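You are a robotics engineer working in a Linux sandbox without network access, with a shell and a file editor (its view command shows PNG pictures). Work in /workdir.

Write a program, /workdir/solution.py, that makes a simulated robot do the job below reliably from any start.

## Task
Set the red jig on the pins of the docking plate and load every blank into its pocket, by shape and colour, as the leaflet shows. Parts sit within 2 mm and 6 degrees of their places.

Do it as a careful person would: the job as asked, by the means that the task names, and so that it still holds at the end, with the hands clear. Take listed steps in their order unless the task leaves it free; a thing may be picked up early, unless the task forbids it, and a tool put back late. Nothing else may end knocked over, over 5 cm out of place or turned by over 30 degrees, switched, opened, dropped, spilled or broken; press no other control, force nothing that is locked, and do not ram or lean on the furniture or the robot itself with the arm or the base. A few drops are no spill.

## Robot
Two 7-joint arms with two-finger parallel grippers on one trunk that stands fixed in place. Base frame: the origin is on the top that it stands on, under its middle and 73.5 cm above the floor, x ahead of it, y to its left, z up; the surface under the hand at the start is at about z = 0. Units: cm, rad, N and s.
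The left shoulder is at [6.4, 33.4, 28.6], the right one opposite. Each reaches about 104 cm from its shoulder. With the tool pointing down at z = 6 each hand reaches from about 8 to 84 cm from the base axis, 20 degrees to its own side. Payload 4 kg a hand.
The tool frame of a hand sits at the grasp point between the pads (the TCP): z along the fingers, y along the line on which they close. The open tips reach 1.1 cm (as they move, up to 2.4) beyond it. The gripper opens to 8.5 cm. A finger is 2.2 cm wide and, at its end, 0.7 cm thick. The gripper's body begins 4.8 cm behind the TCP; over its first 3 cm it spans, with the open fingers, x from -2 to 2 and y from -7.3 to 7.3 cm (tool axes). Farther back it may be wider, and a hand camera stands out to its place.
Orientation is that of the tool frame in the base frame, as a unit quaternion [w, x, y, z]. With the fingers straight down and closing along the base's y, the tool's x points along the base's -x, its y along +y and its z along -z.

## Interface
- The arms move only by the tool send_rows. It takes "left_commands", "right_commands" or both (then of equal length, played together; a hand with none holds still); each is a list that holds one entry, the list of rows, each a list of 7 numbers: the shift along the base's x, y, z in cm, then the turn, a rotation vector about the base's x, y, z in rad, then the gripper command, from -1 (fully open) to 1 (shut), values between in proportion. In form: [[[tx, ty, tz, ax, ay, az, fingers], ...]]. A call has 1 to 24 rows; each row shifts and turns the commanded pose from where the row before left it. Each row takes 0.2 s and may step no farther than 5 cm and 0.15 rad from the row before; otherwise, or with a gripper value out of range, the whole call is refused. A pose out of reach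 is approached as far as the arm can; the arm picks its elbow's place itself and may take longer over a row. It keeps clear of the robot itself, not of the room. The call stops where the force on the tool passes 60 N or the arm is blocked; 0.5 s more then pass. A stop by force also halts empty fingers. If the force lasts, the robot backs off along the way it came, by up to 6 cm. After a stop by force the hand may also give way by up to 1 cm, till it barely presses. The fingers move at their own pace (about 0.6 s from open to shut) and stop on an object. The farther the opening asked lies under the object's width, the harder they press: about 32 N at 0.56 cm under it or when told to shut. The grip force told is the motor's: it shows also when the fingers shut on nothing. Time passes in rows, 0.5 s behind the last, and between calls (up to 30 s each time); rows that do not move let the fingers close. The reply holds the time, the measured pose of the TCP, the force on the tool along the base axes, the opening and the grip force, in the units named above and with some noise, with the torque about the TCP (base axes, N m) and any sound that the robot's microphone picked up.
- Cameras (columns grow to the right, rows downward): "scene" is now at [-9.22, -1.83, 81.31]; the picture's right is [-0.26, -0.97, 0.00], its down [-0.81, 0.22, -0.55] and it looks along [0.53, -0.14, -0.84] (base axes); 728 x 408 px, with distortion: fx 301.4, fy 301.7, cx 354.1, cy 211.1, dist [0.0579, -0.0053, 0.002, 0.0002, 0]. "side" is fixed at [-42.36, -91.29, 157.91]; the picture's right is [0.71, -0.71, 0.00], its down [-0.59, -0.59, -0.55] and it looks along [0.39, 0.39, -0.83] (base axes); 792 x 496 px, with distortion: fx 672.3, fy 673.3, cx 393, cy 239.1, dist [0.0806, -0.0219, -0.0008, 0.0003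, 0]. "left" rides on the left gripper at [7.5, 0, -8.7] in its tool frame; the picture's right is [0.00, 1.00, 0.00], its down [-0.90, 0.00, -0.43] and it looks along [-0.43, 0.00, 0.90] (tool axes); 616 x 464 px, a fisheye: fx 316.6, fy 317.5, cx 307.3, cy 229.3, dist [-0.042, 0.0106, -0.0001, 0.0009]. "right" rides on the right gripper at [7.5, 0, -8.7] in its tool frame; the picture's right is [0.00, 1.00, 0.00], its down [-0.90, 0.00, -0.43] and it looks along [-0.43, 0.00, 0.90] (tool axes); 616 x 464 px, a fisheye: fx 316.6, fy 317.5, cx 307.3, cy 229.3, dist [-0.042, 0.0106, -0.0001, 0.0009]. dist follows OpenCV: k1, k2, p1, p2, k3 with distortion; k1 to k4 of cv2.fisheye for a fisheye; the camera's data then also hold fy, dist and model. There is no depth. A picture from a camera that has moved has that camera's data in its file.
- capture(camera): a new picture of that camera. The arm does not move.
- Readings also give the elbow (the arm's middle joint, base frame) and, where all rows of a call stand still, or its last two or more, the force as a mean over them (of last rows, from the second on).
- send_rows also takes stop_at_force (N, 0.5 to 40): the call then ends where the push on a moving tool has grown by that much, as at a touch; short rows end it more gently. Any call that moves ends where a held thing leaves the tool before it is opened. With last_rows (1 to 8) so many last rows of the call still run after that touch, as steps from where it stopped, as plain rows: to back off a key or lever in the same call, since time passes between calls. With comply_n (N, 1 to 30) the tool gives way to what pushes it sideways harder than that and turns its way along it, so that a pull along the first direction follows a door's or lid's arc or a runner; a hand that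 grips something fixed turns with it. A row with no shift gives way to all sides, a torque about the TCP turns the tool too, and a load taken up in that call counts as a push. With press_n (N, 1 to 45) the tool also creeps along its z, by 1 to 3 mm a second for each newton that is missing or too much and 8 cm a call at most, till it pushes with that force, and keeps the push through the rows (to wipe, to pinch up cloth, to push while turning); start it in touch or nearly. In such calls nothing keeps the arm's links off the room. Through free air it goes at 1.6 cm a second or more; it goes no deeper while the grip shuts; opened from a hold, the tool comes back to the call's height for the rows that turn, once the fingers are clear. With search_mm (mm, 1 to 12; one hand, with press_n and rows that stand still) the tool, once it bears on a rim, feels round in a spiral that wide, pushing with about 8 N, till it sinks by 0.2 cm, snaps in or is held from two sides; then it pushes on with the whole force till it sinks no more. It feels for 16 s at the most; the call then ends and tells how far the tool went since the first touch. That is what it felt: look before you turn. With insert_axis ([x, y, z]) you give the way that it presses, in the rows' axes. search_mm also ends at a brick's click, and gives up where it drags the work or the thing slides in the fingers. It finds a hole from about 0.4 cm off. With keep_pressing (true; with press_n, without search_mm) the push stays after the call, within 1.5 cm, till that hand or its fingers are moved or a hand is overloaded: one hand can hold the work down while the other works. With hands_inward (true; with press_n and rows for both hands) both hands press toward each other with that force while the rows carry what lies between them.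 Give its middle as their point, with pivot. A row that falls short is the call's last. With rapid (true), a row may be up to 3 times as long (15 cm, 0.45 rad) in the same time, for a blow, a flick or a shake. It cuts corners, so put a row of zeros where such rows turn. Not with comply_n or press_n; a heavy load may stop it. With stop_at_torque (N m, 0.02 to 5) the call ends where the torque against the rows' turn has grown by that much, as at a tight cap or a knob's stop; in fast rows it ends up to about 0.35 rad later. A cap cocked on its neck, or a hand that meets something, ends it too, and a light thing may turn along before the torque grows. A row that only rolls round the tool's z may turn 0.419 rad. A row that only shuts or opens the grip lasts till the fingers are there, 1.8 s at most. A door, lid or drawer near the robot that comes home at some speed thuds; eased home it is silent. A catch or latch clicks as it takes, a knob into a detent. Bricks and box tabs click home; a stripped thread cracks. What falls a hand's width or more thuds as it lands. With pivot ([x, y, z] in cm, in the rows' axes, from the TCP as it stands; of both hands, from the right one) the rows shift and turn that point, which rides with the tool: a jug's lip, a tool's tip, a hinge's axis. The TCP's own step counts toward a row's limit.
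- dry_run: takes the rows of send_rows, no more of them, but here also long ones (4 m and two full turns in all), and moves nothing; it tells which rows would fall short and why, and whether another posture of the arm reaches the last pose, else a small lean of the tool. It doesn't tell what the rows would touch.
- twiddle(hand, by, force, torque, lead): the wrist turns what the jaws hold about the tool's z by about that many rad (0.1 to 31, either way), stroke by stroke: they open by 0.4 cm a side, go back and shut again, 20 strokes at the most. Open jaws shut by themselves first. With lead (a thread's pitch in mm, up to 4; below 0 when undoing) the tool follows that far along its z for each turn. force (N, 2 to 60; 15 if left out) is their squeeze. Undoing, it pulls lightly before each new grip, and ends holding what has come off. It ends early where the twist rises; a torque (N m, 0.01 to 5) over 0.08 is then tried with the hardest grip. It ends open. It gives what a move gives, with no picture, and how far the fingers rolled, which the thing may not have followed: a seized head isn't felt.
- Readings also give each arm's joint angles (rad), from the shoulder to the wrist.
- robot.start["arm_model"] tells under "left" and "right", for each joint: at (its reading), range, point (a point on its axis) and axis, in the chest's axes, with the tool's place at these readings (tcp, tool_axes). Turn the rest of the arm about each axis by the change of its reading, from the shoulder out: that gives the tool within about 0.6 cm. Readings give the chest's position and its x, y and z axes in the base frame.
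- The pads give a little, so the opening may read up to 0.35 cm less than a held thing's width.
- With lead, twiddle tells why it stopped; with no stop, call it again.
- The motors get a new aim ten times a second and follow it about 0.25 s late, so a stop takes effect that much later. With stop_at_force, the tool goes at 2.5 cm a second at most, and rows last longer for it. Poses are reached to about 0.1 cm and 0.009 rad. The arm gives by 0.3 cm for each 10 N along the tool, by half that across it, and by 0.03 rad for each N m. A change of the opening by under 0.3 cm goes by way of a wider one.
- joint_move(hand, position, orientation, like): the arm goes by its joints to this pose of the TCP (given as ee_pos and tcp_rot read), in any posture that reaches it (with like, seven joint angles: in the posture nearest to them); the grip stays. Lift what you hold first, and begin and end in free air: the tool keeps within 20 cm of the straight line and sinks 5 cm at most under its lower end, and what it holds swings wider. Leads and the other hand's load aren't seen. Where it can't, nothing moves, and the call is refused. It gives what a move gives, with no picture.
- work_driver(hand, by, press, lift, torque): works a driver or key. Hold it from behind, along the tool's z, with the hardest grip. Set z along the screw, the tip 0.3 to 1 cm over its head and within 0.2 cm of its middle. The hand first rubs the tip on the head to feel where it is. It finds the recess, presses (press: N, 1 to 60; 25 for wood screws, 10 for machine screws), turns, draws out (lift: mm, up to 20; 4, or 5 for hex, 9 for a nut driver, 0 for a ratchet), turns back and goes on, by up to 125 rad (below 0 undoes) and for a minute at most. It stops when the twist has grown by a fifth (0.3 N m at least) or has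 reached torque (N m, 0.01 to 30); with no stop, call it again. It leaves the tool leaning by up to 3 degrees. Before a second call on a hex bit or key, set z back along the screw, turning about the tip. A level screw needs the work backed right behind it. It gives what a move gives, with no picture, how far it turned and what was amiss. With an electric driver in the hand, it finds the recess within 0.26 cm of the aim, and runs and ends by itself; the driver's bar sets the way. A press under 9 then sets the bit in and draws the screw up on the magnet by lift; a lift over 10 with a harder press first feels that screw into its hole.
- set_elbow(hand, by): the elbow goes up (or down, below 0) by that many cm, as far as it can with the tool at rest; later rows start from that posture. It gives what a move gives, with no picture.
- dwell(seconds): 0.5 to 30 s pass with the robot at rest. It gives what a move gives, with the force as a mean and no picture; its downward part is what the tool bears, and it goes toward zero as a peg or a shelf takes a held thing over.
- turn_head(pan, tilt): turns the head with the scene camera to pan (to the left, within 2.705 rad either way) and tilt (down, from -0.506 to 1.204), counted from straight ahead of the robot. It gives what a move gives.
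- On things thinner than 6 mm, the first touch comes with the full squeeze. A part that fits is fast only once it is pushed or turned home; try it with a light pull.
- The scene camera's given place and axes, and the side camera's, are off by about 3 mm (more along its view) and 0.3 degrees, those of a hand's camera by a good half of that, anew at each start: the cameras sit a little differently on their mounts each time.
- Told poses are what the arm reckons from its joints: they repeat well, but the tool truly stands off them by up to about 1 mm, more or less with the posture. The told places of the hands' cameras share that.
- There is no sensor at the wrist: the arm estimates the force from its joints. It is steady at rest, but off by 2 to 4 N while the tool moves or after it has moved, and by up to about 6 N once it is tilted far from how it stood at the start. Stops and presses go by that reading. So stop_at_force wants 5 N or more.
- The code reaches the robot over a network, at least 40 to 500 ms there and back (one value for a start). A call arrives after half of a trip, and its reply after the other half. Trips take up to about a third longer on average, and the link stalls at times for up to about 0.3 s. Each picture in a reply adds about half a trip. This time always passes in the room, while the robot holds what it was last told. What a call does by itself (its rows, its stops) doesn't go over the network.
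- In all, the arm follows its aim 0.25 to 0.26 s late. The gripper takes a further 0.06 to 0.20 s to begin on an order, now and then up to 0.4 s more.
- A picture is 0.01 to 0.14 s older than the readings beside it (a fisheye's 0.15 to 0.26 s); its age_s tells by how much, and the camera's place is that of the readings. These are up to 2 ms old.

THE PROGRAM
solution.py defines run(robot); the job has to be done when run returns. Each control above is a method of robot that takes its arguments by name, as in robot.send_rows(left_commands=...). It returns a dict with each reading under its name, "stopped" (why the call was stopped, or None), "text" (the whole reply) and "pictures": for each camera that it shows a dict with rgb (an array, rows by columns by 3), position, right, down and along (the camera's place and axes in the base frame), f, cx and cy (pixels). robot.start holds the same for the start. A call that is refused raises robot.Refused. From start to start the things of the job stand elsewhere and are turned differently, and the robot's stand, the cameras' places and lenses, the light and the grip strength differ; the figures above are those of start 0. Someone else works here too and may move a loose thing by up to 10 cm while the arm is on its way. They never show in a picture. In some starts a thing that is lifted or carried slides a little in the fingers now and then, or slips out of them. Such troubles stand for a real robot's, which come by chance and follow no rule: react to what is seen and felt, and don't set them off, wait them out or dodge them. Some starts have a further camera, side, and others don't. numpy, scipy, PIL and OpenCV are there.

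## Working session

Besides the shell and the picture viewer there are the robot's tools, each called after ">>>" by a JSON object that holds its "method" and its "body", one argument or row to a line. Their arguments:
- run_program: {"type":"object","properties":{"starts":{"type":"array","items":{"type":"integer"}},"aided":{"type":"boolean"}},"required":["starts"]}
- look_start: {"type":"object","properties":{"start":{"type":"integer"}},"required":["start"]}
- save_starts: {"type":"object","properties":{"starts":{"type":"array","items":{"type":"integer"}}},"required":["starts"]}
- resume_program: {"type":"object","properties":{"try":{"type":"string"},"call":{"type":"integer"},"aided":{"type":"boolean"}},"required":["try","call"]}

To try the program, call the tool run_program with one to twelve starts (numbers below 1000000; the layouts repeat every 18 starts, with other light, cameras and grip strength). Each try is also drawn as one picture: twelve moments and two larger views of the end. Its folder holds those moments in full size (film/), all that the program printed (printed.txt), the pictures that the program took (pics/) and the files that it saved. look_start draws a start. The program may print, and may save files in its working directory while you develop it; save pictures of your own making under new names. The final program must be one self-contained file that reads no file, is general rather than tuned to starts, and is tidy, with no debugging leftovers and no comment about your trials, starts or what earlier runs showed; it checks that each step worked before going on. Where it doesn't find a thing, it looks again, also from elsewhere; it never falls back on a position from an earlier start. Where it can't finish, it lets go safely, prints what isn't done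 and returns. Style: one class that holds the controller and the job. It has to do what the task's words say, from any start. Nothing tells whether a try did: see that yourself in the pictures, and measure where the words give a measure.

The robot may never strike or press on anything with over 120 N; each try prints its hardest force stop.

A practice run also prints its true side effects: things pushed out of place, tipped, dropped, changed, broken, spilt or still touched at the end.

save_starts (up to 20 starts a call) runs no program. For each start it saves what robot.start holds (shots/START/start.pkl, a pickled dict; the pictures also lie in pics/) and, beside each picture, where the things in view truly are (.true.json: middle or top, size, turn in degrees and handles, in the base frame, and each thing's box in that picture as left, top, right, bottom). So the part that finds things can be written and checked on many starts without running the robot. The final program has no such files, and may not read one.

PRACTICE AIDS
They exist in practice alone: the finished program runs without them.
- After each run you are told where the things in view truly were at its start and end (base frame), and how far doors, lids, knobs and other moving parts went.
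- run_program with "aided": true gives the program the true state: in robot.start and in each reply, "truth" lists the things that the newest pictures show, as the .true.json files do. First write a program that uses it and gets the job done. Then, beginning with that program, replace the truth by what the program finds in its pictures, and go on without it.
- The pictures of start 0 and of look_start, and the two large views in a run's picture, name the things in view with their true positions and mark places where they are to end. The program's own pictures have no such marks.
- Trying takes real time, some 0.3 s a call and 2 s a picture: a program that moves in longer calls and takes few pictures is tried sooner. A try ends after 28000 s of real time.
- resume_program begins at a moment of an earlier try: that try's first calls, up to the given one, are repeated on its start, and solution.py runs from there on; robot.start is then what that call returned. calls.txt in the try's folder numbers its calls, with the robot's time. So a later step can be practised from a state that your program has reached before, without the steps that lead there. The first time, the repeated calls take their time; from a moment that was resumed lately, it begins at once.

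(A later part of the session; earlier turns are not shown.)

```bash
cd /workdir; for s in 10 13; do echo == $s; grep -E "^(DROP|Trying|Giving|ASTRAY|The |PLAN|SEAT|LOWER)" runs/013_start$s/log.txt | sed 's/np.float64//g' | grep -v "PLAN None" | cut -c1-210 | head -70; done
```

```text
== 10
PLAN ('jig', 'left', 0.2, 1.8, array([36.82, 45.32,  1.48, -0.96,  0.  ,  0.  ]), array([35.96,  5.95,  2.28, -1.57,  0.  ,  0.  ]), 'TRUE-est [-0.02  0.08  0.  ] yaw 0.1 tilt 0')
PLAN ('jig', 'left', -2.3, 1.8, array([36.81, 45.34,  1.51, -0.96,  0.  , -0.  ]), array([35.96,  5.95,  2.28, -1.57,  0.  ,  0.  ]), 'TRUE-est [-0.01  0.06 -0.03] yaw 0.1 tilt 0')
LOWER 0.05 [0.   0.01]
PLAN ('white', 'right', 1.9, 2.6, array([ 47.63, -19.38,   1.72,  -0.6 ,   0.  ,   0.78]), None, 'TRUE-est [ 0.05 -0.09  0.  ] yaw -0.4 tilt 0')
PLAN ('white', 'right', -1.4, 2.6, array([ 47.64, -19.48,   1.72,  -0.6 ,   0.  ,   0.78]), None, 'TRUE-est [0.04 0.01 0.  ] yaw -0.4 tilt 0')
LOWER 0.40 [ 0.07 -0.02]
DROP stood white [ 48.1  -19.99   1.4   -0.6    0.     0.  ]
ASTRAY [('white', array([ 48.92, -20.59,   1.89,   5.67,  -0.  ,   1.57]), 0.64, 'TRUE-est [ 0.05 -0.01  0.01] yaw -89.9 tilt 90')] [35.96  5.92  1.8   4.72  0.    0.  ]
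PLAN ('white', 'right', 11.2, 2.6, array([ 48.98, -20.64,   1.14,   2.53,   0.  ,  -0.79]), None, 'TRUE-est [ 0.05 -0.01  0.01] yaw -89.9 tilt 90')
PLAN ('white', 'right', 9.8, 2.6, array([ 48.83, -20.6 ,   1.14,   2.53,   0.  ,  -0.79]), None, 'TRUE-est [ 0.2  -0.05  0.01] yaw -89.7 tilt 90')
LOWER 0.35 [-0.05  0.02]
PLAN ('white', 'right', 0.5, 2.6, array([ 48.1 , -19.99,   0.7 ,   1.74,   0.  ,   0.  ]), array([44.12, 14.66,  1.9 ,  1.58,  0.  ,  0.  ]), 'TRUE-est [ 0.3  -0.21  1.2 ] yaw -44.4 tilt 90')
PLAN ('white', 'right', -1.8, 2.6, array([ 48.03, -20.07,   0.7 ,   1.74,   0.  ,   0.  ]), array([44.12, 14.66,  1.9 , -1.57,  0.  ,  0.  ]), 'TRUE-est [0.07 0.07 0.  ] yaw -0.5 tilt 180')
LOWER 0.59 [0.02 0.07]
LOWER 0.58 [ 0.06 -0.07]
Trying again: the white piece doesn't go home.
LOWER 0.51 [0.14 0.08]
PLAN ('white', 'right', -2.3, 2.6, array([32.86, 24.93,  0.7 , -1.57,  0.  ,  0.  ]), array([44.12, 14.66,  1.9 , -1.57,  0.  ,  0.  ]), 'TRUE-est [10.64 -9.93  2.9 ] yaw 1.2 tilt 179')
PLAN ('white', 'right', -2.4, 2.6, array([32.93, 24.77,  0.7 , -1.57,  0.  ,  0.  ]), array([44.12, 14.66,  1.9 , -1.57,  0.  ,  0.  ]), 'TRUE-est [0.07 0.03 0.  ] yaw -0.1 tilt 180')
LOWER 0.58 [0.03 0.02]
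LOWER 0.54 [0.05 0.05]
Trying again: the white piece doesn't go home.
LOWER 0.49 [0.06 0.06]
PLAN ('white', 'right', -2.3, 2.6, array([32.86, 24.93,  0.7 , -1.56,  0.  ,  0.  ]), array([44.12, 14.66,  1.9 , -1.57,  0.  ,  0.  ]), 'TRUE-est [ 11.04 -10.13   2.8 ] yaw -0.4 tilt 180')
PLAN ('white', 'right', -2.3, 2.6, array([32.83, 24.89,  0.7 , -1.56,  0.  ,  0.  ]), array([44.12, 14.66,  1.9 , -1.57,  0.  ,  0.  ]), 'TRUE-est [0.07 0.01 0.  ] yaw -0.9 tilt 180')
LOWER 0.65 [-0.01 -0.  ]
LOWER 0.56 [0.05 0.02]
Trying again: the white piece doesn't go home.
LOWER 0.53 [0.01 0.03]
PLAN ('white', 'right', -2.3, 2.6, array([32.86, 24.93,  0.7 , -1.57,  0.  ,  0.  ]), array([44.12, 14.66,  1.9 , -1.57,  0.  ,  0.  ]), 'TRUE-est [ 10.94 -10.33   2.7 ] yaw 0.2 tilt 179')
PLAN ('white', 'right', -2.3, 2.6, array([32.87, 24.93,  0.7 , -1.57,  0.  ,  0.  ]), array([44.12, 14.66,  1.9 , -1.57,  0.  ,  0.  ]), 'TRUE-est [0.03 0.07 0.  ] yaw -0.2 tilt 180')
LOWER 0.59 [0.05 0.03]
LOWER 0.59 [0.06 0.04]
Trying again: the white piece doesn't go home.
LOWER 0.51 [0.08 0.03]
PLAN ('white', 'right', -2.3, 2.6, array([32.86, 24.93,  0.7 , -1.56,  0.  ,  0.  ]), array([44.12, 14.66,  1.9 , -1.57,  0.  ,  0.  ]), 'TRUE-est [ 11.04 -10.53   2.8 ] yaw -0.6 tilt 179')
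PLAN ('white', 'right', -2.3, 2.6, array([32.92, 24.97,  0.7 , -1.56,  0.  ,  0.  ]), array([44.12, 14.66,  1.9 , -1.57,  0.  ,  0.  ]), 'TRUE-est [0.08 0.03 0.  ] yaw -0.4 tilt 180')
LOWER 0.57 [-0.   -0.02]
LOWER 0.54 [0.09 0.1 ]
Trying again: the white piece doesn't go home.
LOWER 0.48 [0.   0.04]
PLAN ('white', 'right', -2.3, 2.6, array([32.86, 24.93,  0.7 , -1.57,  0.  ,  0.  ]), array([44.12, 14.66,  1.9 , -1.57,  0.  ,  0.  ]), 'TRUE-est [ 10.84 -10.63   2.8 ] yaw 0.9 tilt 179')
PLAN ('white', 'right', -2.3, 2.6, array([32.85, 24.9 ,  0.7 , -1.57,  0.  ,  0.  ]), array([44.12, 14.66,  1.9 , -1.57,  0.  ,  0.  ]), 'TRUE-est [ 0.05 -0.    0.  ] yaw -0.2 tilt 180')
LOWER 0.57 [-0.    0.03]
LOWER 0.56 [0.06 0.09]
Trying again: the white piece doesn't go home.
LOWER 0.48 [0.02 0.04]
PLAN ('white', 'right', -2.3, 2.6, array([32.86, 24.93,  0.7 , -1.58,  0.  ,  0.  ]), array([44.12, 14.66,  1.9 , -1.57,  0.  ,  0.  ]), 'TRUE-est [ 11.34 -10.53   2.9 ] yaw 0.3 tilt 179')
PLAN ('white', 'right', -2.3, 2.6, array([32.83, 24.99,  0.7 , -1.57,  0.  ,  0.  ]), array([44.12, 14.66,  1.9 , -1.57,  0.  ,  0.  ]), 'TRUE-est [0.07 0.01 0.  ] yaw -1.0 tilt 180')
LOWER 0.59 [-0.03  0.09]
LOWER 0.55 [0.01 0.08]
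Trying again: the white piece doesn't go home.
LOWER 0.50 [0.04 0.1 ]
PLAN ('white', 'right', -2.3, 2.6, array([32.86, 24.93,  0.7 , -1.57,  0.  ,  0.  ]), array([44.15,  8.86,  1.9 , -1.57,  0.  ,  0.  ]), 'TRUE-est [ 11.04 -10.33   2.8 ] yaw 0.0 tilt 180')
PLAN ('white', 'right', -2.3, 2.6, array([32.86, 24.96,  0.7 , -1.56,  0.  ,  0.  ]), array([44.15,  8.86,  1.9 , -1.57,  0.  ,  0.  ]), 'TRUE-est [ 0.04  0.04 -0.  ] yaw -0.6 tilt 180')
LOWER 0.58 [0.05 0.03]
LOWER 0.53 [ 0.04 -0.03]
Trying again: the white piece doesn't go home.
LOWER 0.50 [-0.    0.05]
PLAN ('white', 'right', -2.3, 2.6, array([32.86, 24.93,  0.7 , -1.56,  0.  ,  0.  ]), array([44.15,  8.86,  1.9 , -1.57,  0.  ,  0.  ]), 'TRUE-est [ 11.14 -16.23   2.9 ] yaw 0.6 tilt 180')
PLAN ('white', 'right', -2.3, 2.6, array([32.84, 24.98,  0.7 , -1.56,  0.  ,  0.  ]), array([44.15,  8.86,  1.9 , -1.57,  0.  ,  0.  ]), 'TRUE-est [0.06 0.02 0.  ] yaw -0.4 tilt 180')
LOWER 0.56 [0.   0.04]
LOWER 0.53 [0.08 0.03]
Trying again: the white piece doesn't go home.
LOWER 0.48 [0.08 0.02]
PLAN ('white', 'right', -2.3, 2.6, array([32.86, 24.93,  0.7 , -1.55,  0.  ,  0.  ]), array([44.15,  8.86,  1.9 , -1.57,  0.  ,  0.  ]), 'TRUE-est [ 11.24 -16.03   2.9 ] yaw -1.0 tilt 179')
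PLAN ('white', 'right', -2.3, 2.6, array([32.89, 25.  ,  0.7 , -1.55,  0.  ,  0.  ]), array([44.15,  8.86,  1.9 , -1.57,  0.  ,  0.  ]), 'TRUE-est [ 0.11 -0.    0.  ] yaw -0.3 tilt 180')
LOWER 0.52 [0.04 0.03]
LOWER 0.59 [0.   0.02]
Trying again: the white piece doesn't go home.
== 13
PLAN ('jig', 'left', 2.6, 1.8, array([28.69, 37.67,  1.66, -2.92,  0.  , -0.17]), array([36.01,  6.17,  2.46,  1.57,  0.  , -0.17]), 'TRUE-est [-0.04  0.07  0.  ] yaw 0.4 tilt 0')
PLAN ('jig', 'left', -0.4, 1.8, array([28.71, 37.67,  1.65, -2.92, -0.  , -0.17]), array([36.01,  6.17,  2.46,  1.57,  0.  , -0.17]), 'TRUE-est [-0.05  0.08  0.01] yaw 0.4 tilt 0')
DROP jig 19 24
Trying again: the jig piece slipped out of the fingers.
ASTRAY [] [34.8  10.92  2.83  4.99 -0.    0.09]
PLAN ('jig', 'left', 0.2, 1.8, array([34.81, 10.88,  3.31,  1.85,  0.  , -0.09]), array([36.  ,  5.92,  2.28,  1.57,  0.  ,  0.  ]), 'TRUE-est [-0.02  0.14  0.07] yaw -0.0 tilt 5')
PLAN ('jig', 'left', -2.4, 1.8, array([34.81, 10.93,  3.35,  1.85,  0.  , -0.09]), array([36.  ,  5.92,  2.28,  1.57,  0.  ,  0.  ]), 'TRUE-est [-0.01  0.09  0.03] yaw -0.0 tilt 5')
LOWER 0.01 [-0.02  0.03]
PLAN ('white', 'right', 1.2, 2.6, array([ 51.76, -21.23,   1.72,  -1.4 ,   0.  ,   0.78]), None, 'TRUE-est [0.01 0.17 0.  ] yaw 0.1 tilt 0')
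PLAN ('white', 'right', -2.1, 2.6, array([ 51.74, -21.12,   1.72,  -1.39,   0.  ,   0.78]), None, 'TRUE-est [0.03 0.06 0.  ] yaw -0.4 tilt 0')
LOWER 0.53 [0.01 0.01]
DROP stood white [ 38.94 -23.09   1.4   -1.39   0.     0.  ]
ASTRAY [('white', array([ 38.9 , -22.77,   1.81,   1.74,  -3.14,   1.57]), 0.64, 'TRUE-est [-0.01  0.07  0.09] yaw 90.5 tilt 90')] [36.07  5.86  1.8   4.71  0.    0.  ]
PLAN ('white', 'right', 6.2, 2.6, array([ 38.88, -22.7 ,   1.06,  -1.4 ,  -0.  ,  -0.79]), array([44.3 , 15.29,  2.67, -1.57,  0.  ,  0.78]), 'TRUE-est [-0.01  0.07  0.09] yaw 90.5 tilt 90')
PLAN ('white', 'right', 3.0, 2.6, array([ 38.98, -23.13,   1.06,  -1.43,  -0.  ,  -0.79]), array([44.3 , 15.29,  2.67, -1.57,  0.  ,  0.78]), 'TRUE-est [-0.09  0.5   0.09] yaw 91.7 tilt 90')
LOWER -0.09 [ 0.01 -0.03]
SEAT 0 white True 0.98 59 [-0.05  0.02  0.   -0.    0.    0.  ] TRUE-est [-0.1   0.06 -0.  ] yaw 0.2 tilt 0
PLAN ('white', 'right', 1.5, 2.6, array([ 45.65, -20.64,   1.72,  -1.51,   0.  ,   0.78]), None, 'TRUE-est [-0.    0.08  0.  ] yaw -0.5 tilt 0')
PLAN ('white', 'right', -1.1, 2.6, array([ 45.65, -20.65,   1.72,  -1.51,   0.  ,   0.78]), None, 'TRUE-est [ 0.   0.1 -0. ] yaw -0.4 tilt 0')
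LOWER 0.50 [0.01 0.04]
DROP stood white [ 44.94 -23.11   1.4   -1.5    0.     0.  ]
ASTRAY [('white', array([ 45.06, -24.13,   1.78,   4.79,   0.01,   1.57]), 0.63, 'TRUE-est [-0.01  0.13  0.12] yaw -90.5 tilt 90')] [36.07  5.86  1.8   4.71  0.    0.  ]
PLAN ('white', 'right', 11.1, 2.6, array([ 45.07, -24.2 ,   1.03,   1.65,  -0.01,  -0.79]), None, 'TRUE-est [-0.01  0.13  0.12] yaw -90.5 tilt 90')
PLAN ('white', 'right', 9.7, 2.6, array([ 45.01, -23.71,   1.03,   1.64,  -0.01,  -0.79]), None, 'TRUE-est [ 0.05 -0.36  0.12] yaw -90.2 tilt 90')
LOWER 0.11 [0.   0.04]
PLAN ('white', 'right', 0.4, 2.6, array([ 47.94, -20.11,   0.7 ,   1.65,   0.  ,   0.  ]), array([44.28,  8.74,  1.9 ,  1.57,  0.  ,  0.  ]), 'TRUE-est [-2.94 -3.19  1.2 ] yaw -90.4 tilt 90')
PLAN ('white', 'right', -1.7, 2.6, array([ 47.95, -20.13,   0.7 ,   1.65,   0.  ,   0.  ]), array([44.28,  8.74,  1.9 , -1.57,  0.  ,  0.  ]), 'TRUE-est [-0.05  0.13 -0.  ] yaw -0.7 tilt 180')
DROP white 15 24
Trying again: the white piece slipped out of the fingers.
SEAT 1 white False 0.84 87 [ 0.07  0.07 -0.25  0.   -0.01 -0.03] TRUE-est [-0.08  5.86 -0.  ] yaw 0.2 tilt 0
SEAT 2 white False 0.85 110 [ 0.01 -0.04 -0.42 -0.01 -0.18  0.12] TRUE-est [ 1.34 -7.04  0.6 ] yaw 101.2 tilt 180
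SEAT 3 white False 0.69 74 [-0.03 -0.01 -0.29 -0.01 -0.09 -0.03] TRUE-est [ 1.36 -1.24  0.6 ] yaw 101.2 tilt 180
ASTRAY [('white', array([45.66, -4.24,  3.2 ,  3.34,  0.  ,  0.  ]), (0.68), 'TRUE-est [-0.06  0.14  0.  ] yaw -0.1 tilt 180')] [36.07  5.86  1.8   4.71  0.    0.  ]
PLAN ('white', 'right', 0.8, 2.6, array([45.66, -4.24,  2.5 , -2.95,  0.  ,  0.  ]), array([44.28,  8.74,  1.9 , -1.57,  0.  ,  0.  ]), 'TRUE-est [-0.06  0.14  0.  ] yaw -0.1 tilt 180')
PLAN ('white', 'right', -2.1, 2.6, array([45.65, -4.26,  2.5 , -2.95,  0.  ,  0.  ]), array([44.28,  8.74,  1.9 , -1.57,  0.  ,  0.  ]), 'TRUE-est [-0.05  0.16  0.  ] yaw 0.2 tilt 180')
LOWER 0.58 [-0.01  0.05]
LOWER 0.54 [0.02 0.07]
Trying again: the white piece doesn't go home.
LOWER 0.52 [0.03 0.09]
PLAN ('white', 'right', -2.3, 2.6, array([33.05, 24.92,  0.7 , -1.58,  0.  ,  0.  ]), array([44.28,  8.74,  1.9 , -1.57,  0.  ,  0.  ]), 'TRUE-est [ 11.05 -10.22   1.2 ] yaw 0.3 tilt 0')
PLAN ('white', 'right', -2.3, 2.6, array([33.09, 24.86,  0.7 , -1.57,  0.  ,  0.  ]), array([44.28,  8.74,  1.9 , -1.57,  0.  ,  0.  ]), 'TRUE-est [0.01 0.04 0.  ] yaw 0.1 tilt 180')
LOWER 0.55 [0.01 0.02]
LOWER 0.57 [0.07 0.04]
Trying again: the white piece doesn't go home.
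LOWER 0.50 [0.03 0.02]
PLAN ('white', 'right', -2.3, 2.6, array([33.05, 24.92,  0.7 , -1.57,  0.  ,  0.  ]), array([44.28,  8.74,  1.9 , -1.57,  0.  ,  0.  ]), 'TRUE-est [ 11.05 -10.22   1.2 ] yaw -0.2 tilt 0')
PLAN ('white', 'right', -2.3, 2.6, array([33.12, 24.94,  0.7 , -1.57,  0.  ,  0.  ]), array([44.28,  8.74,  1.9 , -1.57,  0.  ,  0.  ]), 'TRUE-est [-0.02  0.06  0.  ] yaw 0.1 tilt 180')
LOWER 0.53 [0.01 0.01]
LOWER 0.56 [ 0.09 -0.01]
Trying again: the white piece doesn't go home.
LOWER 0.46 [0.07 0.04]
PLAN ('white', 'right', -2.3, 2.6, array([33.05, 24.92,  0.7 , -1.57,  0.  ,  0.  ]), array([44.28,  8.74,  1.9 , -1.57,  0.  ,  0.  ]), 'TRUE-est [ 11.05 -10.22   1.2 ] yaw 0.2 tilt 0')
PLAN ('white', 'right', -2.3, 2.6, array([33.16, 24.93,  0.7 , -1.56,  0.  ,  0.  ]), array([44.28,  8.74,  1.9 , -1.57,  0.  ,  0.  ]), 'TRUE-est [-0.06  0.07  0.  ] yaw -0.4 tilt 180')
LOWER 0.55 [0.04 0.09]
LOWER 0.53 [0.03 0.04]
Trying again: the white piece doesn't go home.
LOWER 0.50 [ 0.05 -0.01]
PLAN ('white', 'right', -2.3, 2.6, array([33.05, 24.92,  0.7 , -1.57,  0.  ,  0.  ]), array([44.28,  8.74,  1.9 , -1.57,  0.  ,  0.  ]), 'TRUE-est [ 11.05 -10.12   1.2 ] yaw 0.2 tilt 0')
PLAN ('white', 'right', -2.3, 2.6, array([33.15, 24.94,  0.7 , -1.59,  0.  ,  0.  ]), array([44.28,  8.74,  1.9 , -1.57,  0.  ,  0.  ]), 'TRUE-est [-0.05  0.06  0.  ] yaw 0.9 tilt 180')
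LOWER 0.58 [0.01 0.01]
LOWER 0.57 [ 0.07 -0.03]
Trying again: the white piece doesn't go home.
LOWER 0.76 [0.02 0.02]
PLAN ('white', 'right', -2.3, 2.6, array([33.05, 24.92,  0.7 , -1.58,  0.  ,  0.  ]), array([44.28,  8.74,  1.9 , -1.57,  0.  ,  0.  ]), 'TRUE-est [ 11.05 -10.12   1.2 ] yaw 0.3 tilt 0')
PLAN ('white', 'right', -2.3, 2.6, array([33.09, 24.95,  0.7 , -1.57,  0.  ,  0.  ]), array([44.28,  8.74,  1.9 , -1.57,  0.  ,  0.  ]), 'TRUE-est [0.01 0.05 0.  ] yaw -0.9 tilt 180')
LOWER 0.54 [ 0.05 -0.  ]
LOWER 0.55 [0.04 0.04]
Trying again: the white piece doesn't go home.
LOWER 0.50 [0.07 0.05]
PLAN ('white', 'right', -1.5, 2.6, array([33.05, 24.92,  0.7 , -1.56,  0.  ,  0.  ]), array([44.26,  2.94,  1.9 ,  1.57,  0.  ,  0.  ]), 'TRUE-est [ 11.05 -10.22   1.2 ] yaw -0.9 tilt 0')
```

```bash
cd /workdir; L=runs/013_start11/log.txt; n=$(grep -n "found no way" $L | head -1 | cut -d: -f1); sed -n "$((n-14)),$((n+50))p" $L | sed 's/np.float64//g' | cut -c1-260; grep -n CALIB $L
```

```text
MAP 
PLAN None
  [708] t1472/1690 travel/follow/move/send  r 24 [ 45.92  -48.03   27.95   -1.518   0.      0.   ] w 8.53 F [0.1, -0.6, -0.7] q [ 0.1  0.3  0.6  1.5 -0.2  1.3  2.2]  
  [709] t1472/1691 travel/follow/move/send  r 1 [ 45.91  -48.     27.97   -1.518   0.      0.   ] w 8.53 F [0.0, -0.5, -1.3] q [ 0.1  0.3  0.6  1.5 -0.2  1.3  2.2]  
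  [711] t1476/1695 travel/follow/move/send  l 12 [29.309 33.175 13.866 -3.139  0.002 -0.174] w 8.53 F [0.0, 0.7, -1.4] q [ 0.3  0.2  0.4  2.2 -0.1  0.9  0.1]  
  [712] capture left bring2/bring/take/survey/capture
MAP 
PLAN None
  [714] t1483/1705 travel/follow/move/send  l 24 [-0.203 23.085 12.581  0.61  -0.004 -0.518] w 8.53 F [-3.5, 2.1, 0.7] q [ 1.8  0.4 -0.7  2.3  0.3  1.1 -0.2]  
  [715] t1484/1706 travel/follow/move/send  l 4 [-0.56  29.085 12.191  0.614 -0.001 -0.518] w 8.53 F [-2.8, 2.7, 0.6] q [ 1.9  0.4 -0.8  2.4  0.2  1.  -0.3]  
  [716] capture left bring2/bring/take/survey/capture
MAP 
PLAN None
  [717] t1490/1718 park/rise/move/send  l 9 [-0.63  29.185 21.981  0.614 -0.001 -0.518] w 8.53 F [-5.0, 1.4, -0.1] q [ 1.7  0.  -0.8  2.2  0.   1.4 -0. ]  
Trying again: it found no way there; nothing moved.
PLAN None
Trying again: it found no way there; nothing moved.
PLAN None
Trying again: it found no way there; nothing moved.
PLAN None
Trying again: it found no way there; nothing moved.
PLAN None
Trying again: it found no way there; nothing moved.
PLAN None
Trying again: it found no way there; nothing moved.
PLAN None
Trying again: it found no way there; nothing moved.
PLAN None
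Trying again: it found no way there; nothing moved.
  [719] t1499/1730 travel/follow/move/send  l 16 [31.121 11.375 14.76   0.618 -0.002  0.001] w 8.53 F [-0.4, 2.9, 0.1] q [ 0.5  0.3 -0.2  2.1  0.1  0.8  1.7]  
  [720] capture left _run_code/inspect/look_round/look_at/capture
  [722] t1504/1738 travel/follow/move/send  l 17 [31.11  11.388 14.74   2.41   0.006  0.   ] w 8.53 F [1.2, 0.8, 1.2] q [ 0.8  0.2  0.1  2.1 -0.   0.8  0.1]  
  [723] capture left _run_code/inspect/look_round/look_at/capture
  [725] t1509/1745 travel/follow/move/send  l 17 [31.071 11.414 14.7   -2.068 -0.006 -0.006] w 8.53 F [-0.9, 0.6, -0.1] q [ 1.1  0.3  0.4  2.1 -0.1  0.8 -1.6]  
  [726] capture left _run_code/inspect/look_round/look_at/capture
SEAT 0 white True 0.99 138 [-0.04 -0.21  0.07 -0.    0.03 -0.04] TRUE-est [-0.12 -0.33 -0.  ] yaw 0.1 tilt 0
SEAT 1 white False 0.99 138 [-0.04 -0.24  0.01  0.01  0.05 -0.04] TRUE-est [-0.11 -0.43 -0.  ] yaw 1.1 tilt 0
The white blank of pocket 2 doesn't seem to sit right.
  [727] t1510/1748 find_astray/rise/move/send  l 3 [31.071 11.424 14.59  -2.069 -0.006 -0.006] w 8.53 F [0.3, 1.3, -0.3] q [ 1.1  0.3  0.4  2.1 -0.2  0.8 -1.6]  
  [728] t1512/1749 inspect/find_astray/set_fingers/send  l 2 [31.081 11.414 14.59  -2.069 -0.006 -0.006] w 8.53 F [0.8, 0.9, -0.3] q [ 1.1  0.3  0.4  2.1 -0.2  0.8 -1.6]  
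  [730] t1514/1752 travel/follow/move/send  l 7 [39.312 14.305 12.01  -1.869  0.003  0.008] w 8.53 F [-2.5, 1.1, -2.3] q [ 0.9  0.4  0.5  2.  -0.2  0.8 -1.5]  
  [731] capture left inspect/find_astray/look_round/look_at/capture
  [733] t1519/1758 travel/follow/move/send  l 17 [39.287 14.248 11.97   2.615 -0.004  0.001] w 8.53 F [-1.9, 1.4, 0.4] q [ 0.5  0.4  0.   2.  -0.   0.8  0. ]  
  [734] capture left inspect/find_astray/look_round/look_at/capture
  [736] t1524/1766 travel/follow/move/send  l 17 [39.281 14.32  12.01   0.812 -0.001 -0.006] w 8.53 F [-1.9, 0.8, 1.0] q [ 0.2  0.4 -0.4  2.   0.3  0.8  1.6]  
  [737] capture left inspect/find_astray/look_round/look_at/capture
SEAT 1 white False 1.00 120 [-0.03 -0.28 -0.07  0.01  0.02 -0.  ] TRUE-est [-0.11 -0.43 -0.  ] yaw 1.1 tilt 0
MAP white(39,14)0.89
MAP white(39,14)0.89
MAP white(39,14)0.89
ASTRAY [('white', array([39.29, 13.94,  2.6 ,  4.73,  0.  ,  0.  ]), (0.89), 'TRUE-est [-0.09 -0.14 -0.  ] yaw 0.2 tilt 0')] [31.11 11.34  1.8   4.71  0.    0.  ]
SEAT 2 white False 1.00 146 [ 0.01 -0.27  0.02  0.01 -0.05 -0.02] TRUE-est [-0.1  -0.43 -0.  ] yaw 0.1 tilt 0
The white blank of pocket 3 doesn't seem to sit right.
  [738] t1534/1785 find_astray/rise/move/send  l 3 [39.271 14.32  12.01   0.812 -0.001 -0.006] w 8.53 F [-1.1, 0.2, 2.2] q [ 0.2  0.4 -0.4  2.   0.3  0.8  1.6]  
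  [739] t1535/1786 inspect/find_astray/set_fingers/send  l 2 [39.271 14.32  12.01   0.812 -0.001 -0.006] w 8.53 F [-1.4, 0.6, 2.3] q [ 0.2  0.4 -0.4  2.   0.3  0.8  1.6]  
  [741] t1537/1788 travel/follow/move/send  l 6 [39.222  8.467 11.99   0.694  0.004  0.001] w 8.53 F [-0.7, 1.1, -0.2] q [ 0.3  0.5 -0.5  1.9  0.3  0.9  1.5]  
  [742] capture left inspect/find_astray/look_round/look_at/capture
  [744] t1542/1794 travel/follow/move/send  l 17 [39.317  8.442 11.98   2.492  0.001  0.004] w 8.53 F [-1.1, 1.5, -0.3] q [ 0.6  0.4  0.   1.9 -0.   0.8  0. ]  
  [745] capture left inspect/find_astray/look_round/look_at/capture
  [747] t1547/1800 travel/follow/move/send  l 17 [39.374  8.53  11.97  -1.991 -0.004 -0.007] w 8.53 F [-1.5, 1.2, 0.8] q [ 1.   0.5  0.5  1.9 -0.3  0.9 -1.5]  
  [748] capture left inspect/find_astray/look_round/look_at/capture
SEAT 1 white False 1.00 125 [-0.   -0.28 -0.02  0.01 -0.01 -0.  ] TRUE-est [-0.11 -0.43 -0.  ] yaw 1.1 tilt 0
SEAT 2 white False 1.00 116 [ 0.05 -0.26 -0.06  0.    0.01  0.01] TRUE-est [-0.1  -0.43 -0.  ] yaw 0.1 tilt 0
MAP beech(39,-14)0.55 white(39,14)0.89 white(39,8)0.90
MAP beech(39,-14)0.55 white(39,14)0.89 white(39,8)0.90
11:CALIB left [ 0.0372  0.1021 -0.0388  0.001  -0.001  -0.0004] [32.23  46.687  1.     1.646  0.     0.   ] TRUE-est [-0.13 -0.09  0.  ] yaw -0.3 tilt 0
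55:CALIB right [ 0.0569 -0.1119  0.0487 -0.0071  0.     -0.0002] [31.109 11.342  1.8    4.711  0.     0.   ] TRUE-est [-0.11 -0.34  0.  ] yaw 0.1 tilt 0
```

```bash
cd /workdir; sed -n 40,75p runs/013_start11/log.txt | sed 's/np.float64//g' | cut -c1-240; grep -h CALIB runs/01[23]*/log.txt runs/010*/printed.txt | cut -c1-170
```

```text
AIM jig [ 0.102 -0.047  0.42   3.141 -0.002 -0.001] TRUE-est [-0.11 -0.07 -0.04] yaw -0.2 tilt 0
  [42] t89/110 put/lower/move/send  l 11 [31.017 11.023  2.3    1.569 -0.003 -0.006] w 1.76 F [0.2, -1.1, -5.8] q [ 0.5  0.6 -0.4  2.2  0.5  0.4  0.4] stopped in row 11 (left hand): the force on the tool changed by as much as was asked; the
LOWER 0.08 [-0.04 -0.  ]
  [43] t90/111 put/release/set_fingers/send  l 2 [31.077 11.113  2.28   1.569 -0.003 -0.006] w 2.52 F [-0.9, 0.4, -2.1] q [ 0.5  0.6 -0.4  2.2  0.5  0.4  0.4]  
  [44] t93/113 put/release/move/send  l 9 [31.043 10.99   8.66   1.569 -0.001 -0.004] w 2.52 F [-1.3, 0.5, -0.3] q [ 0.3  0.4 -0.5  2.1  0.3  0.6  0.5]  
  [45] capture left _run_code/bring2/bring/check_placed/capture
PLAN None
  [47] t98/119 travel/follow/move/send  l 17 [45.937 53.1   27.95   1.565  0.001  0.004] w 2.52 F [-0.2, 0.5, 0.6] q [-0.7  0.4 -0.4  1.4  0.1  1.4  1.9]  
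  [49] t103/124 travel/follow/move/send  r 20 [31.132 11.183 17.72   2.403  0.004 -0.   ] w 8.53 F [-0.5, -1.9, -0.2] q [ 0.9  0.6 -0.3  1.4  0.2  1.2 -1.9]  
  [50] capture right use/calibrate/look_round/look_at/capture
  [52] t108/130 travel/follow/move/send  r 17 [31.195 11.118  9.73  -2.078 -0.003  0.002] w 8.53 F [-0.2, -1.5, -0.2] q [ 0.6  0.8 -0.7  1.5  0.6  1.  -0.4]  
  [53] capture right use/calibrate/look_round/look_at/capture
  [54] t110/133 look_round/look_at/travel/raise_elbow set_elbow r 0 [31.145 11.108  9.79  -2.078 -0.003  0.002] w 8.53 F [0.0, -1.7, -0.9] q [ 0.8  0.7 -0.3  1.6  0.3  0.9 -0.2]  
  [56] t114/137 travel/follow/move/send  r 17 [31.239 11.119 13.78  -0.277  0.001 -0.004] w 8.53 F [0.2, -1.3, -1.4] q [ 0.6  0.8 -0.8  1.5  0.6  1.1  1.4]  
  [57] capture right use/calibrate/look_round/look_at/capture
CALIB right [ 0.0569 -0.1119  0.0487 -0.0071  0.     -0.0002] [31.109 11.342  1.8    4.711  0.     0.   ] TRUE-est [-0.11 -0.34  0.  ] yaw 0.1 tilt 0
  [58] t118/141 take/survey/travel/raise_elbow set_elbow r 0 [31.239 11.129 13.78  -0.277  0.001 -0.004] w 8.53 F [-0.2, -0.2, 0.1] q [ 1.   0.6 -0.1  1.5  0.1  1.   1.8]  
  [60] t122/145 travel/follow/move/send  r 19 [29.283 -8.546 18.784 -2.316 -0.004 -0.169] w 8.53 F [-0.1, 0.1, -1.6] q [ 1.2  0.3  0.5  1.8 -0.1  1.2  0.2]  
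  [61] capture right bring2/_stand_up/take/survey/capture
MAP beech(43,-14)0.89 beech(35,-9)0.89 gold(15,4)0.88 white(29,-8)0.86 white(43,-20)0.84 white(53,-15)0.83 white(26,-27)0.82 yellow(24,-13)0.82 black(6,-16)0.76 gold(30,-17)0.76 beech(19,-40)0.74 black(16,-23)0.73 blue(41,-6)0.71 blue(35,-2
PLAN ('white', 'right', 3.7, 3.8, array([29.83, -8.61,  1.61,  2.17,  0.  ,  0.78]), None, 'TRUE-est [-0.1  -0.31 -0.  ] yaw 0.4 tilt 0')
  [63] t131/157 take/follow/move/send  r 19 [28.164 -6.1    4.734  2.17   0.004  0.78 ] w 5.0 F [-0.5, -0.8, -2.0] q [ 1.8  1.   0.7  1.8  0.1  1.  -2.3]  
  [64] capture right bring2/_stand_up/take/observe/capture
MAP white(29,-8)0.90 beech(43,-14)0.89 yellow(24,-14)0.86 beech(35,-9)0.86 white(43,-20)0.84 white(53,-15)0.83 white(26,-27)0.82 gold(30,-17)0.73 blue(41,-6)0.71 black(16,-23)0.71 blue(35,-28)0.70 gold(15,4)0.88 black(6,-16)0.76 beech(19,-4
  [65] t134/162 _stand_up/take/choose/raise_elbow set_elbow r 0 [28.179 -6.109  4.767  2.173  0.004  0.781] w 5.0 F [-1.0, -2.0, -2.3] q [ 1.6  0.9  0.3  1.8  0.4  1.1 -2.5]  
PLAN ('white', 'right', 0.4, 3.8, array([29.85, -8.75,  1.61,  2.17,  0.  ,  0.78]), None, 'TRUE-est [-0.12 -0.17  0.  ] yaw 0.5 tilt 0')
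  [67] t137/165 take/grip/move/send  r 11 [29.927 -8.801  1.597  2.17   0.003  0.781] w 5.0 F [-1.4, -0.2, -0.9] q [ 1.6  0.9  0.4  1.9  0.4  0.9 -2.6]  
  [68] t138/167 take/grip/set_fingers/send  r 2 [29.901 -8.766  1.635  2.174  0.003  0.78 ] w 3.8 F [-1.2, -0.6, -0.4] q [ 1.6  0.9  0.4  1.9  0.4  0.9 -2.6]  
  [69] t140/168 grip/follow/move/send  r 3 [29.892 -8.823  3.762  2.175 -0.005  0.778] w 3.8 F [-0.5, -1.3, -1.9] q [ 1.6  0.9  0.4  1.9  0.4  1.  -2.5]  
  [71] t145/174 carry/follow/move/send  r 17 [ 37.229 -15.696   3.318   1.781  -0.003  -0.775] w 3.8 F [2.1, -2.4, -0.9] q [-0.6  1.  -0.7  2.1 -0.4  0.5 -0.9]  
  [72] t148/180 set_down/lower/move/send  r 12 [ 37.23  -15.611   0.74    1.772  -0.001  -0.777] w 3.8 F [1.8, -2.2, 0.4] q [-0.6  1.  -0.7  2.1 -0.4  0.4 -0.9] stopped in row 12 (right hand): the force on the tool changed by as much as was
LOWER 0.04 [-0.03  0.04]
  [73] t149/181 set_down/release/set_fingers/send  r 2 [ 37.224 -15.613   0.742   1.773   0.008  -0.778] w 4.48 F [2.3, -1.9, -0.5] q [-0.6  1.  -0.7  2.1 -0.4  0.4 -0.9]  
  [74] t152/183 set_down/release/move/send  r 8 [ 37.884 -18.683   3.852   1.773   0.008  -0.778] w 4.48 F [0.9, -1.1, -2.7] q [-0.7  0.9 -0.7  2.1 -0.3  0.6 -0.9]  
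DROP stood white [ 37.1  -14.88   1.4   -2.94   0.     0.  ]
  [75] t154/185 find_astray/rise/move/send  r 6 [ 37.92  -18.722   8.981   1.77    0.005  -0.783] w 4.48 F [0.0, -2.2, -2.0] q [-0.7  0.8 -0.7  2.1 -0.4  0.7 -0.9]  
CALIB left [ 0.0618  0.1409  0.394  -0.0032  0.0031  0.0013] [36.812 45.318  1.     5.321  0.     0.   ] TRUE-est [-0.01  0.08  0.  ] yaw 0.1 tilt 0
CALIB left [-0.0009  0.0913 -0.0561  0.0003  0.0001 -0.    ] [32.225 46.686  1.     1.646  0.     0.   ] TRUE-est [-0.13 -0.09  0.  ] yaw -0.3 tilt 0
CALIB left [-0.1738  0.0442 -0.0087 -0.002  -0.0007  0.005 ] [29.919 41.326  1.     1.268  0.     0.   ] TRUE-est [-0.22  0.07  0.  ] yaw 0.4 tilt 0
CALIB right [ 0.1585  0.0551  0.2294 -0.0078  0.0016  0.0015] [36.22  10.962  1.8    4.71   0.     0.   ] TRUE-est [-0.22  0.04  0.  ] yaw 0.2 tilt 0
CALIB left [-0.0053 -0.1794  0.1195 -0.0058 -0.0038 -0.0019] [37.925 37.208  1.     1.334  0.     0.   ] TRUE-est [-0.02  0.09  0.  ] yaw 0.6 tilt 0
CALIB right [-0.0712 -0.0388  0.1805  0.0013 -0.0002  0.0004] [36.113  5.865  1.8    4.714  0.     0.   ] TRUE-est [-0.11  0.13  0.  ] yaw -0.1 tilt 0
CALIB left [ 0.1021  0.1705  0.1181 -0.0027 -0.0007 -0.0012] [38.567 50.47   1.     4.064  0.     0.   ] TRUE-est [0.03 0.03 0.  ] yaw 0.2 tilt 0
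CALIB right [-0.1218 -0.245   0.3378 -0.0055  0.0013  0.0014] [35.92   5.871  1.8    4.712  0.     0.   ] TRUE-est [0.08 0.13 0.  ] yaw 0.0 tilt 0
CALIB left [ 0.0578  0.1744  0.0257 -0.0005  0.0012  0.    ] [40.017 47.077  1.     4.749  0.     0.   ] TRUE-est [ 0.08 -0.08  0.  ] yaw -0.1 tilt 0
CALIB right [-0.0721 -0.0413  0.1759 -0.0021  0.0095  0.007 ] [35.796 11.067  1.8    4.712  0.     0.   ] TRUE-est [ 0.2  -0.07  0.  ] yaw -0.0 tilt 0
CALIB left [ 0.0606  0.1719  0.3864 -0.002   0.0031  0.0009] [36.819 45.322  1.     5.321  0.     0.   ] TRUE-est [-0.02  0.08  0.  ] yaw 0.1 tilt 0
CALIB right [ 0.055   0.1204  0.2902  0.0006 -0.002  -0.001 ] [35.96   5.916  1.8    4.718  0.     0.   ] TRUE-est [0.04 0.08 0.  ] yaw -0.3 tilt 0
CALIB left [ 0.0372  0.1021 -0.0388  0.001  -0.001  -0.0004] [32.23  46.687  1.     1.646  0.     0.   ] TRUE-est [-0.13 -0.09  0.  ] yaw -0.3 tilt 0
CALIB right [ 0.0569 -0.1119  0.0487 -0.0071  0.     -0.0002] [31.109 11.342  1.8    4.711  0.     0.   ] TRUE-est [-0.11 -0.34  0.  ] yaw 0.1 tilt 0
CALIB left [ 0.0414  0.2736  0.1769  0.0027  0.     -0.0015] [28.936 37.728  1.     0.22   0.     0.   ] TRUE-est [-0.04  0.07  0.  ] yaw 0.4 tilt 0
CALIB right [-0.2142 -0.068   0.0765  0.0007  0.0011  0.0013] [36.071  5.864  1.8    4.709  0.     0.   ] TRUE-est [-0.07  0.14  0.  ] yaw 0.2 tilt 0
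CALIB left [ 0.0262  0.3177 -0.0822 -0.0027 -0.0011 -0.0016] [37.691 48.501  1.     2.616  0.     0.   ] TRUE-est [0.01 0.1  0.  ] yaw 0.1 tilt 0
CALIB right [ 0.2045 -0.2733  0.0762 -0.0084  0.0007  0.001 ] [36.117  5.842  1.8    4.709  0.     0.   ] TRUE-est [-0.12  0.16  0.  ] yaw 0.2 tilt 0
CALIB left [0.0426 0.1967 0.2368 0.0021 0.0011 0.005 ] [31.952 26.736  1.     4.943  0.     0.   ] TRUE-est [-0.05 -0.04  0.  ] yaw -0.2 tilt 0
CALIB right [0.0093 0.0247 0.0428 0.0005 0.0028 0.0014] [ 36.118 -13.929   1.8     4.714   0.      0.   ] TRUE-est [-0.12 -0.07  0.  ] yaw -0.1 tilt 0
CALIB left [ 0.1105  0.2108 -0.1112 -0.0008  0.0006 -0.0032] [30.867 36.957  1.     0.721  0.     0.   ] TRUE-est [0.03 0.04 0.  ] yaw -0.3 tilt 0
CALIB right [-0.001  -0.0788  0.0432 -0.0014  0.0044  0.0006] [35.859  6.006  1.8    4.713  0.     0.   ] TRUE-est [ 0.14 -0.01  0.  ] yaw -0.0 tilt 0
CALIB left [-0.0073  0.095   0.2468 -0.0065  0.0006  0.005 ] [27.72  43.666  1.     1.294  0.     0.   ] TRUE-est [ 0.18 -0.07  0.  ] yaw 0.8 tilt 0
CALIB right [ 0.1274  0.0012 -0.0499 -0.0017  0.0042  0.001 ] [30.825 11.029  1.8    4.71   0.     0.   ] TRUE-est [ 0.17 -0.03  0.  ] yaw 0.2 tilt 0
CALIB left [-0.1212  0.0293  0.0151  0.0015 -0.0007 -0.001 ] [29.631 35.375  1.     2.988  0.     0.   ] TRUE-est [-0.03 -0.07 -0.  ] yaw -0.2 tilt 0
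CALIB right [-0.1505  0.1387  0.4506  0.0003  0.0008 -0.0015] [36.017  6.175  1.8    4.715  0.     0.   ] TRUE-est [-0.02 -0.18  0.  ] yaw -0.2 tilt 0
CALIB left [-0.0144  0.1848 -0.3408  0.001  -0.0033  0.0019] [27.891 34.803  1.     3.167  0.     0.   ] TRUE-est [ 0.11 -0.    0.  ] yaw 0.5 tilt 0
CALIB right [0.0787 0.128  0.0414 0.0003 0.0019 0.0007] [35.88   5.863  1.8    4.71   0.     0.   ] TRUE-est [0.12 0.14 0.  ] yaw 0.2 tilt 0
CALIB left [ 0.0391  0.0509 -0.3274 -0.0029 -0.0001  0.0002] [36.123 35.007  1.     1.335  0.     0.   ] TRUE-est [-0.12  0.09  0.  ] yaw -0.5 tilt 0
CALIB right [-0.0024 -0.0486  0.2195  0.0002  0.0044  0.0017] [36.089  5.885  1.8    4.714  0.     0.   ] TRUE-est [-0.09  0.12  0.  ] yaw -0.1 tilt 0
CALIB left [-0.1338  0.0642  0.1477 -0.0018  0.0016  0.0011] [23.956  8.78   1.     5.193  0.     0.   ] TRUE-est [0.04 0.02 0.  ] yaw 0.5 tilt 0
CALIB right [ 0.0493  0.0433  0.085  -0.0049  0.0016  0.0003] [ 26.096 -23.928   1.8     4.712   0.      0.   ] TRUE-est [-0.1  -0.07  0.  ] yaw 0.0 tilt 0
```

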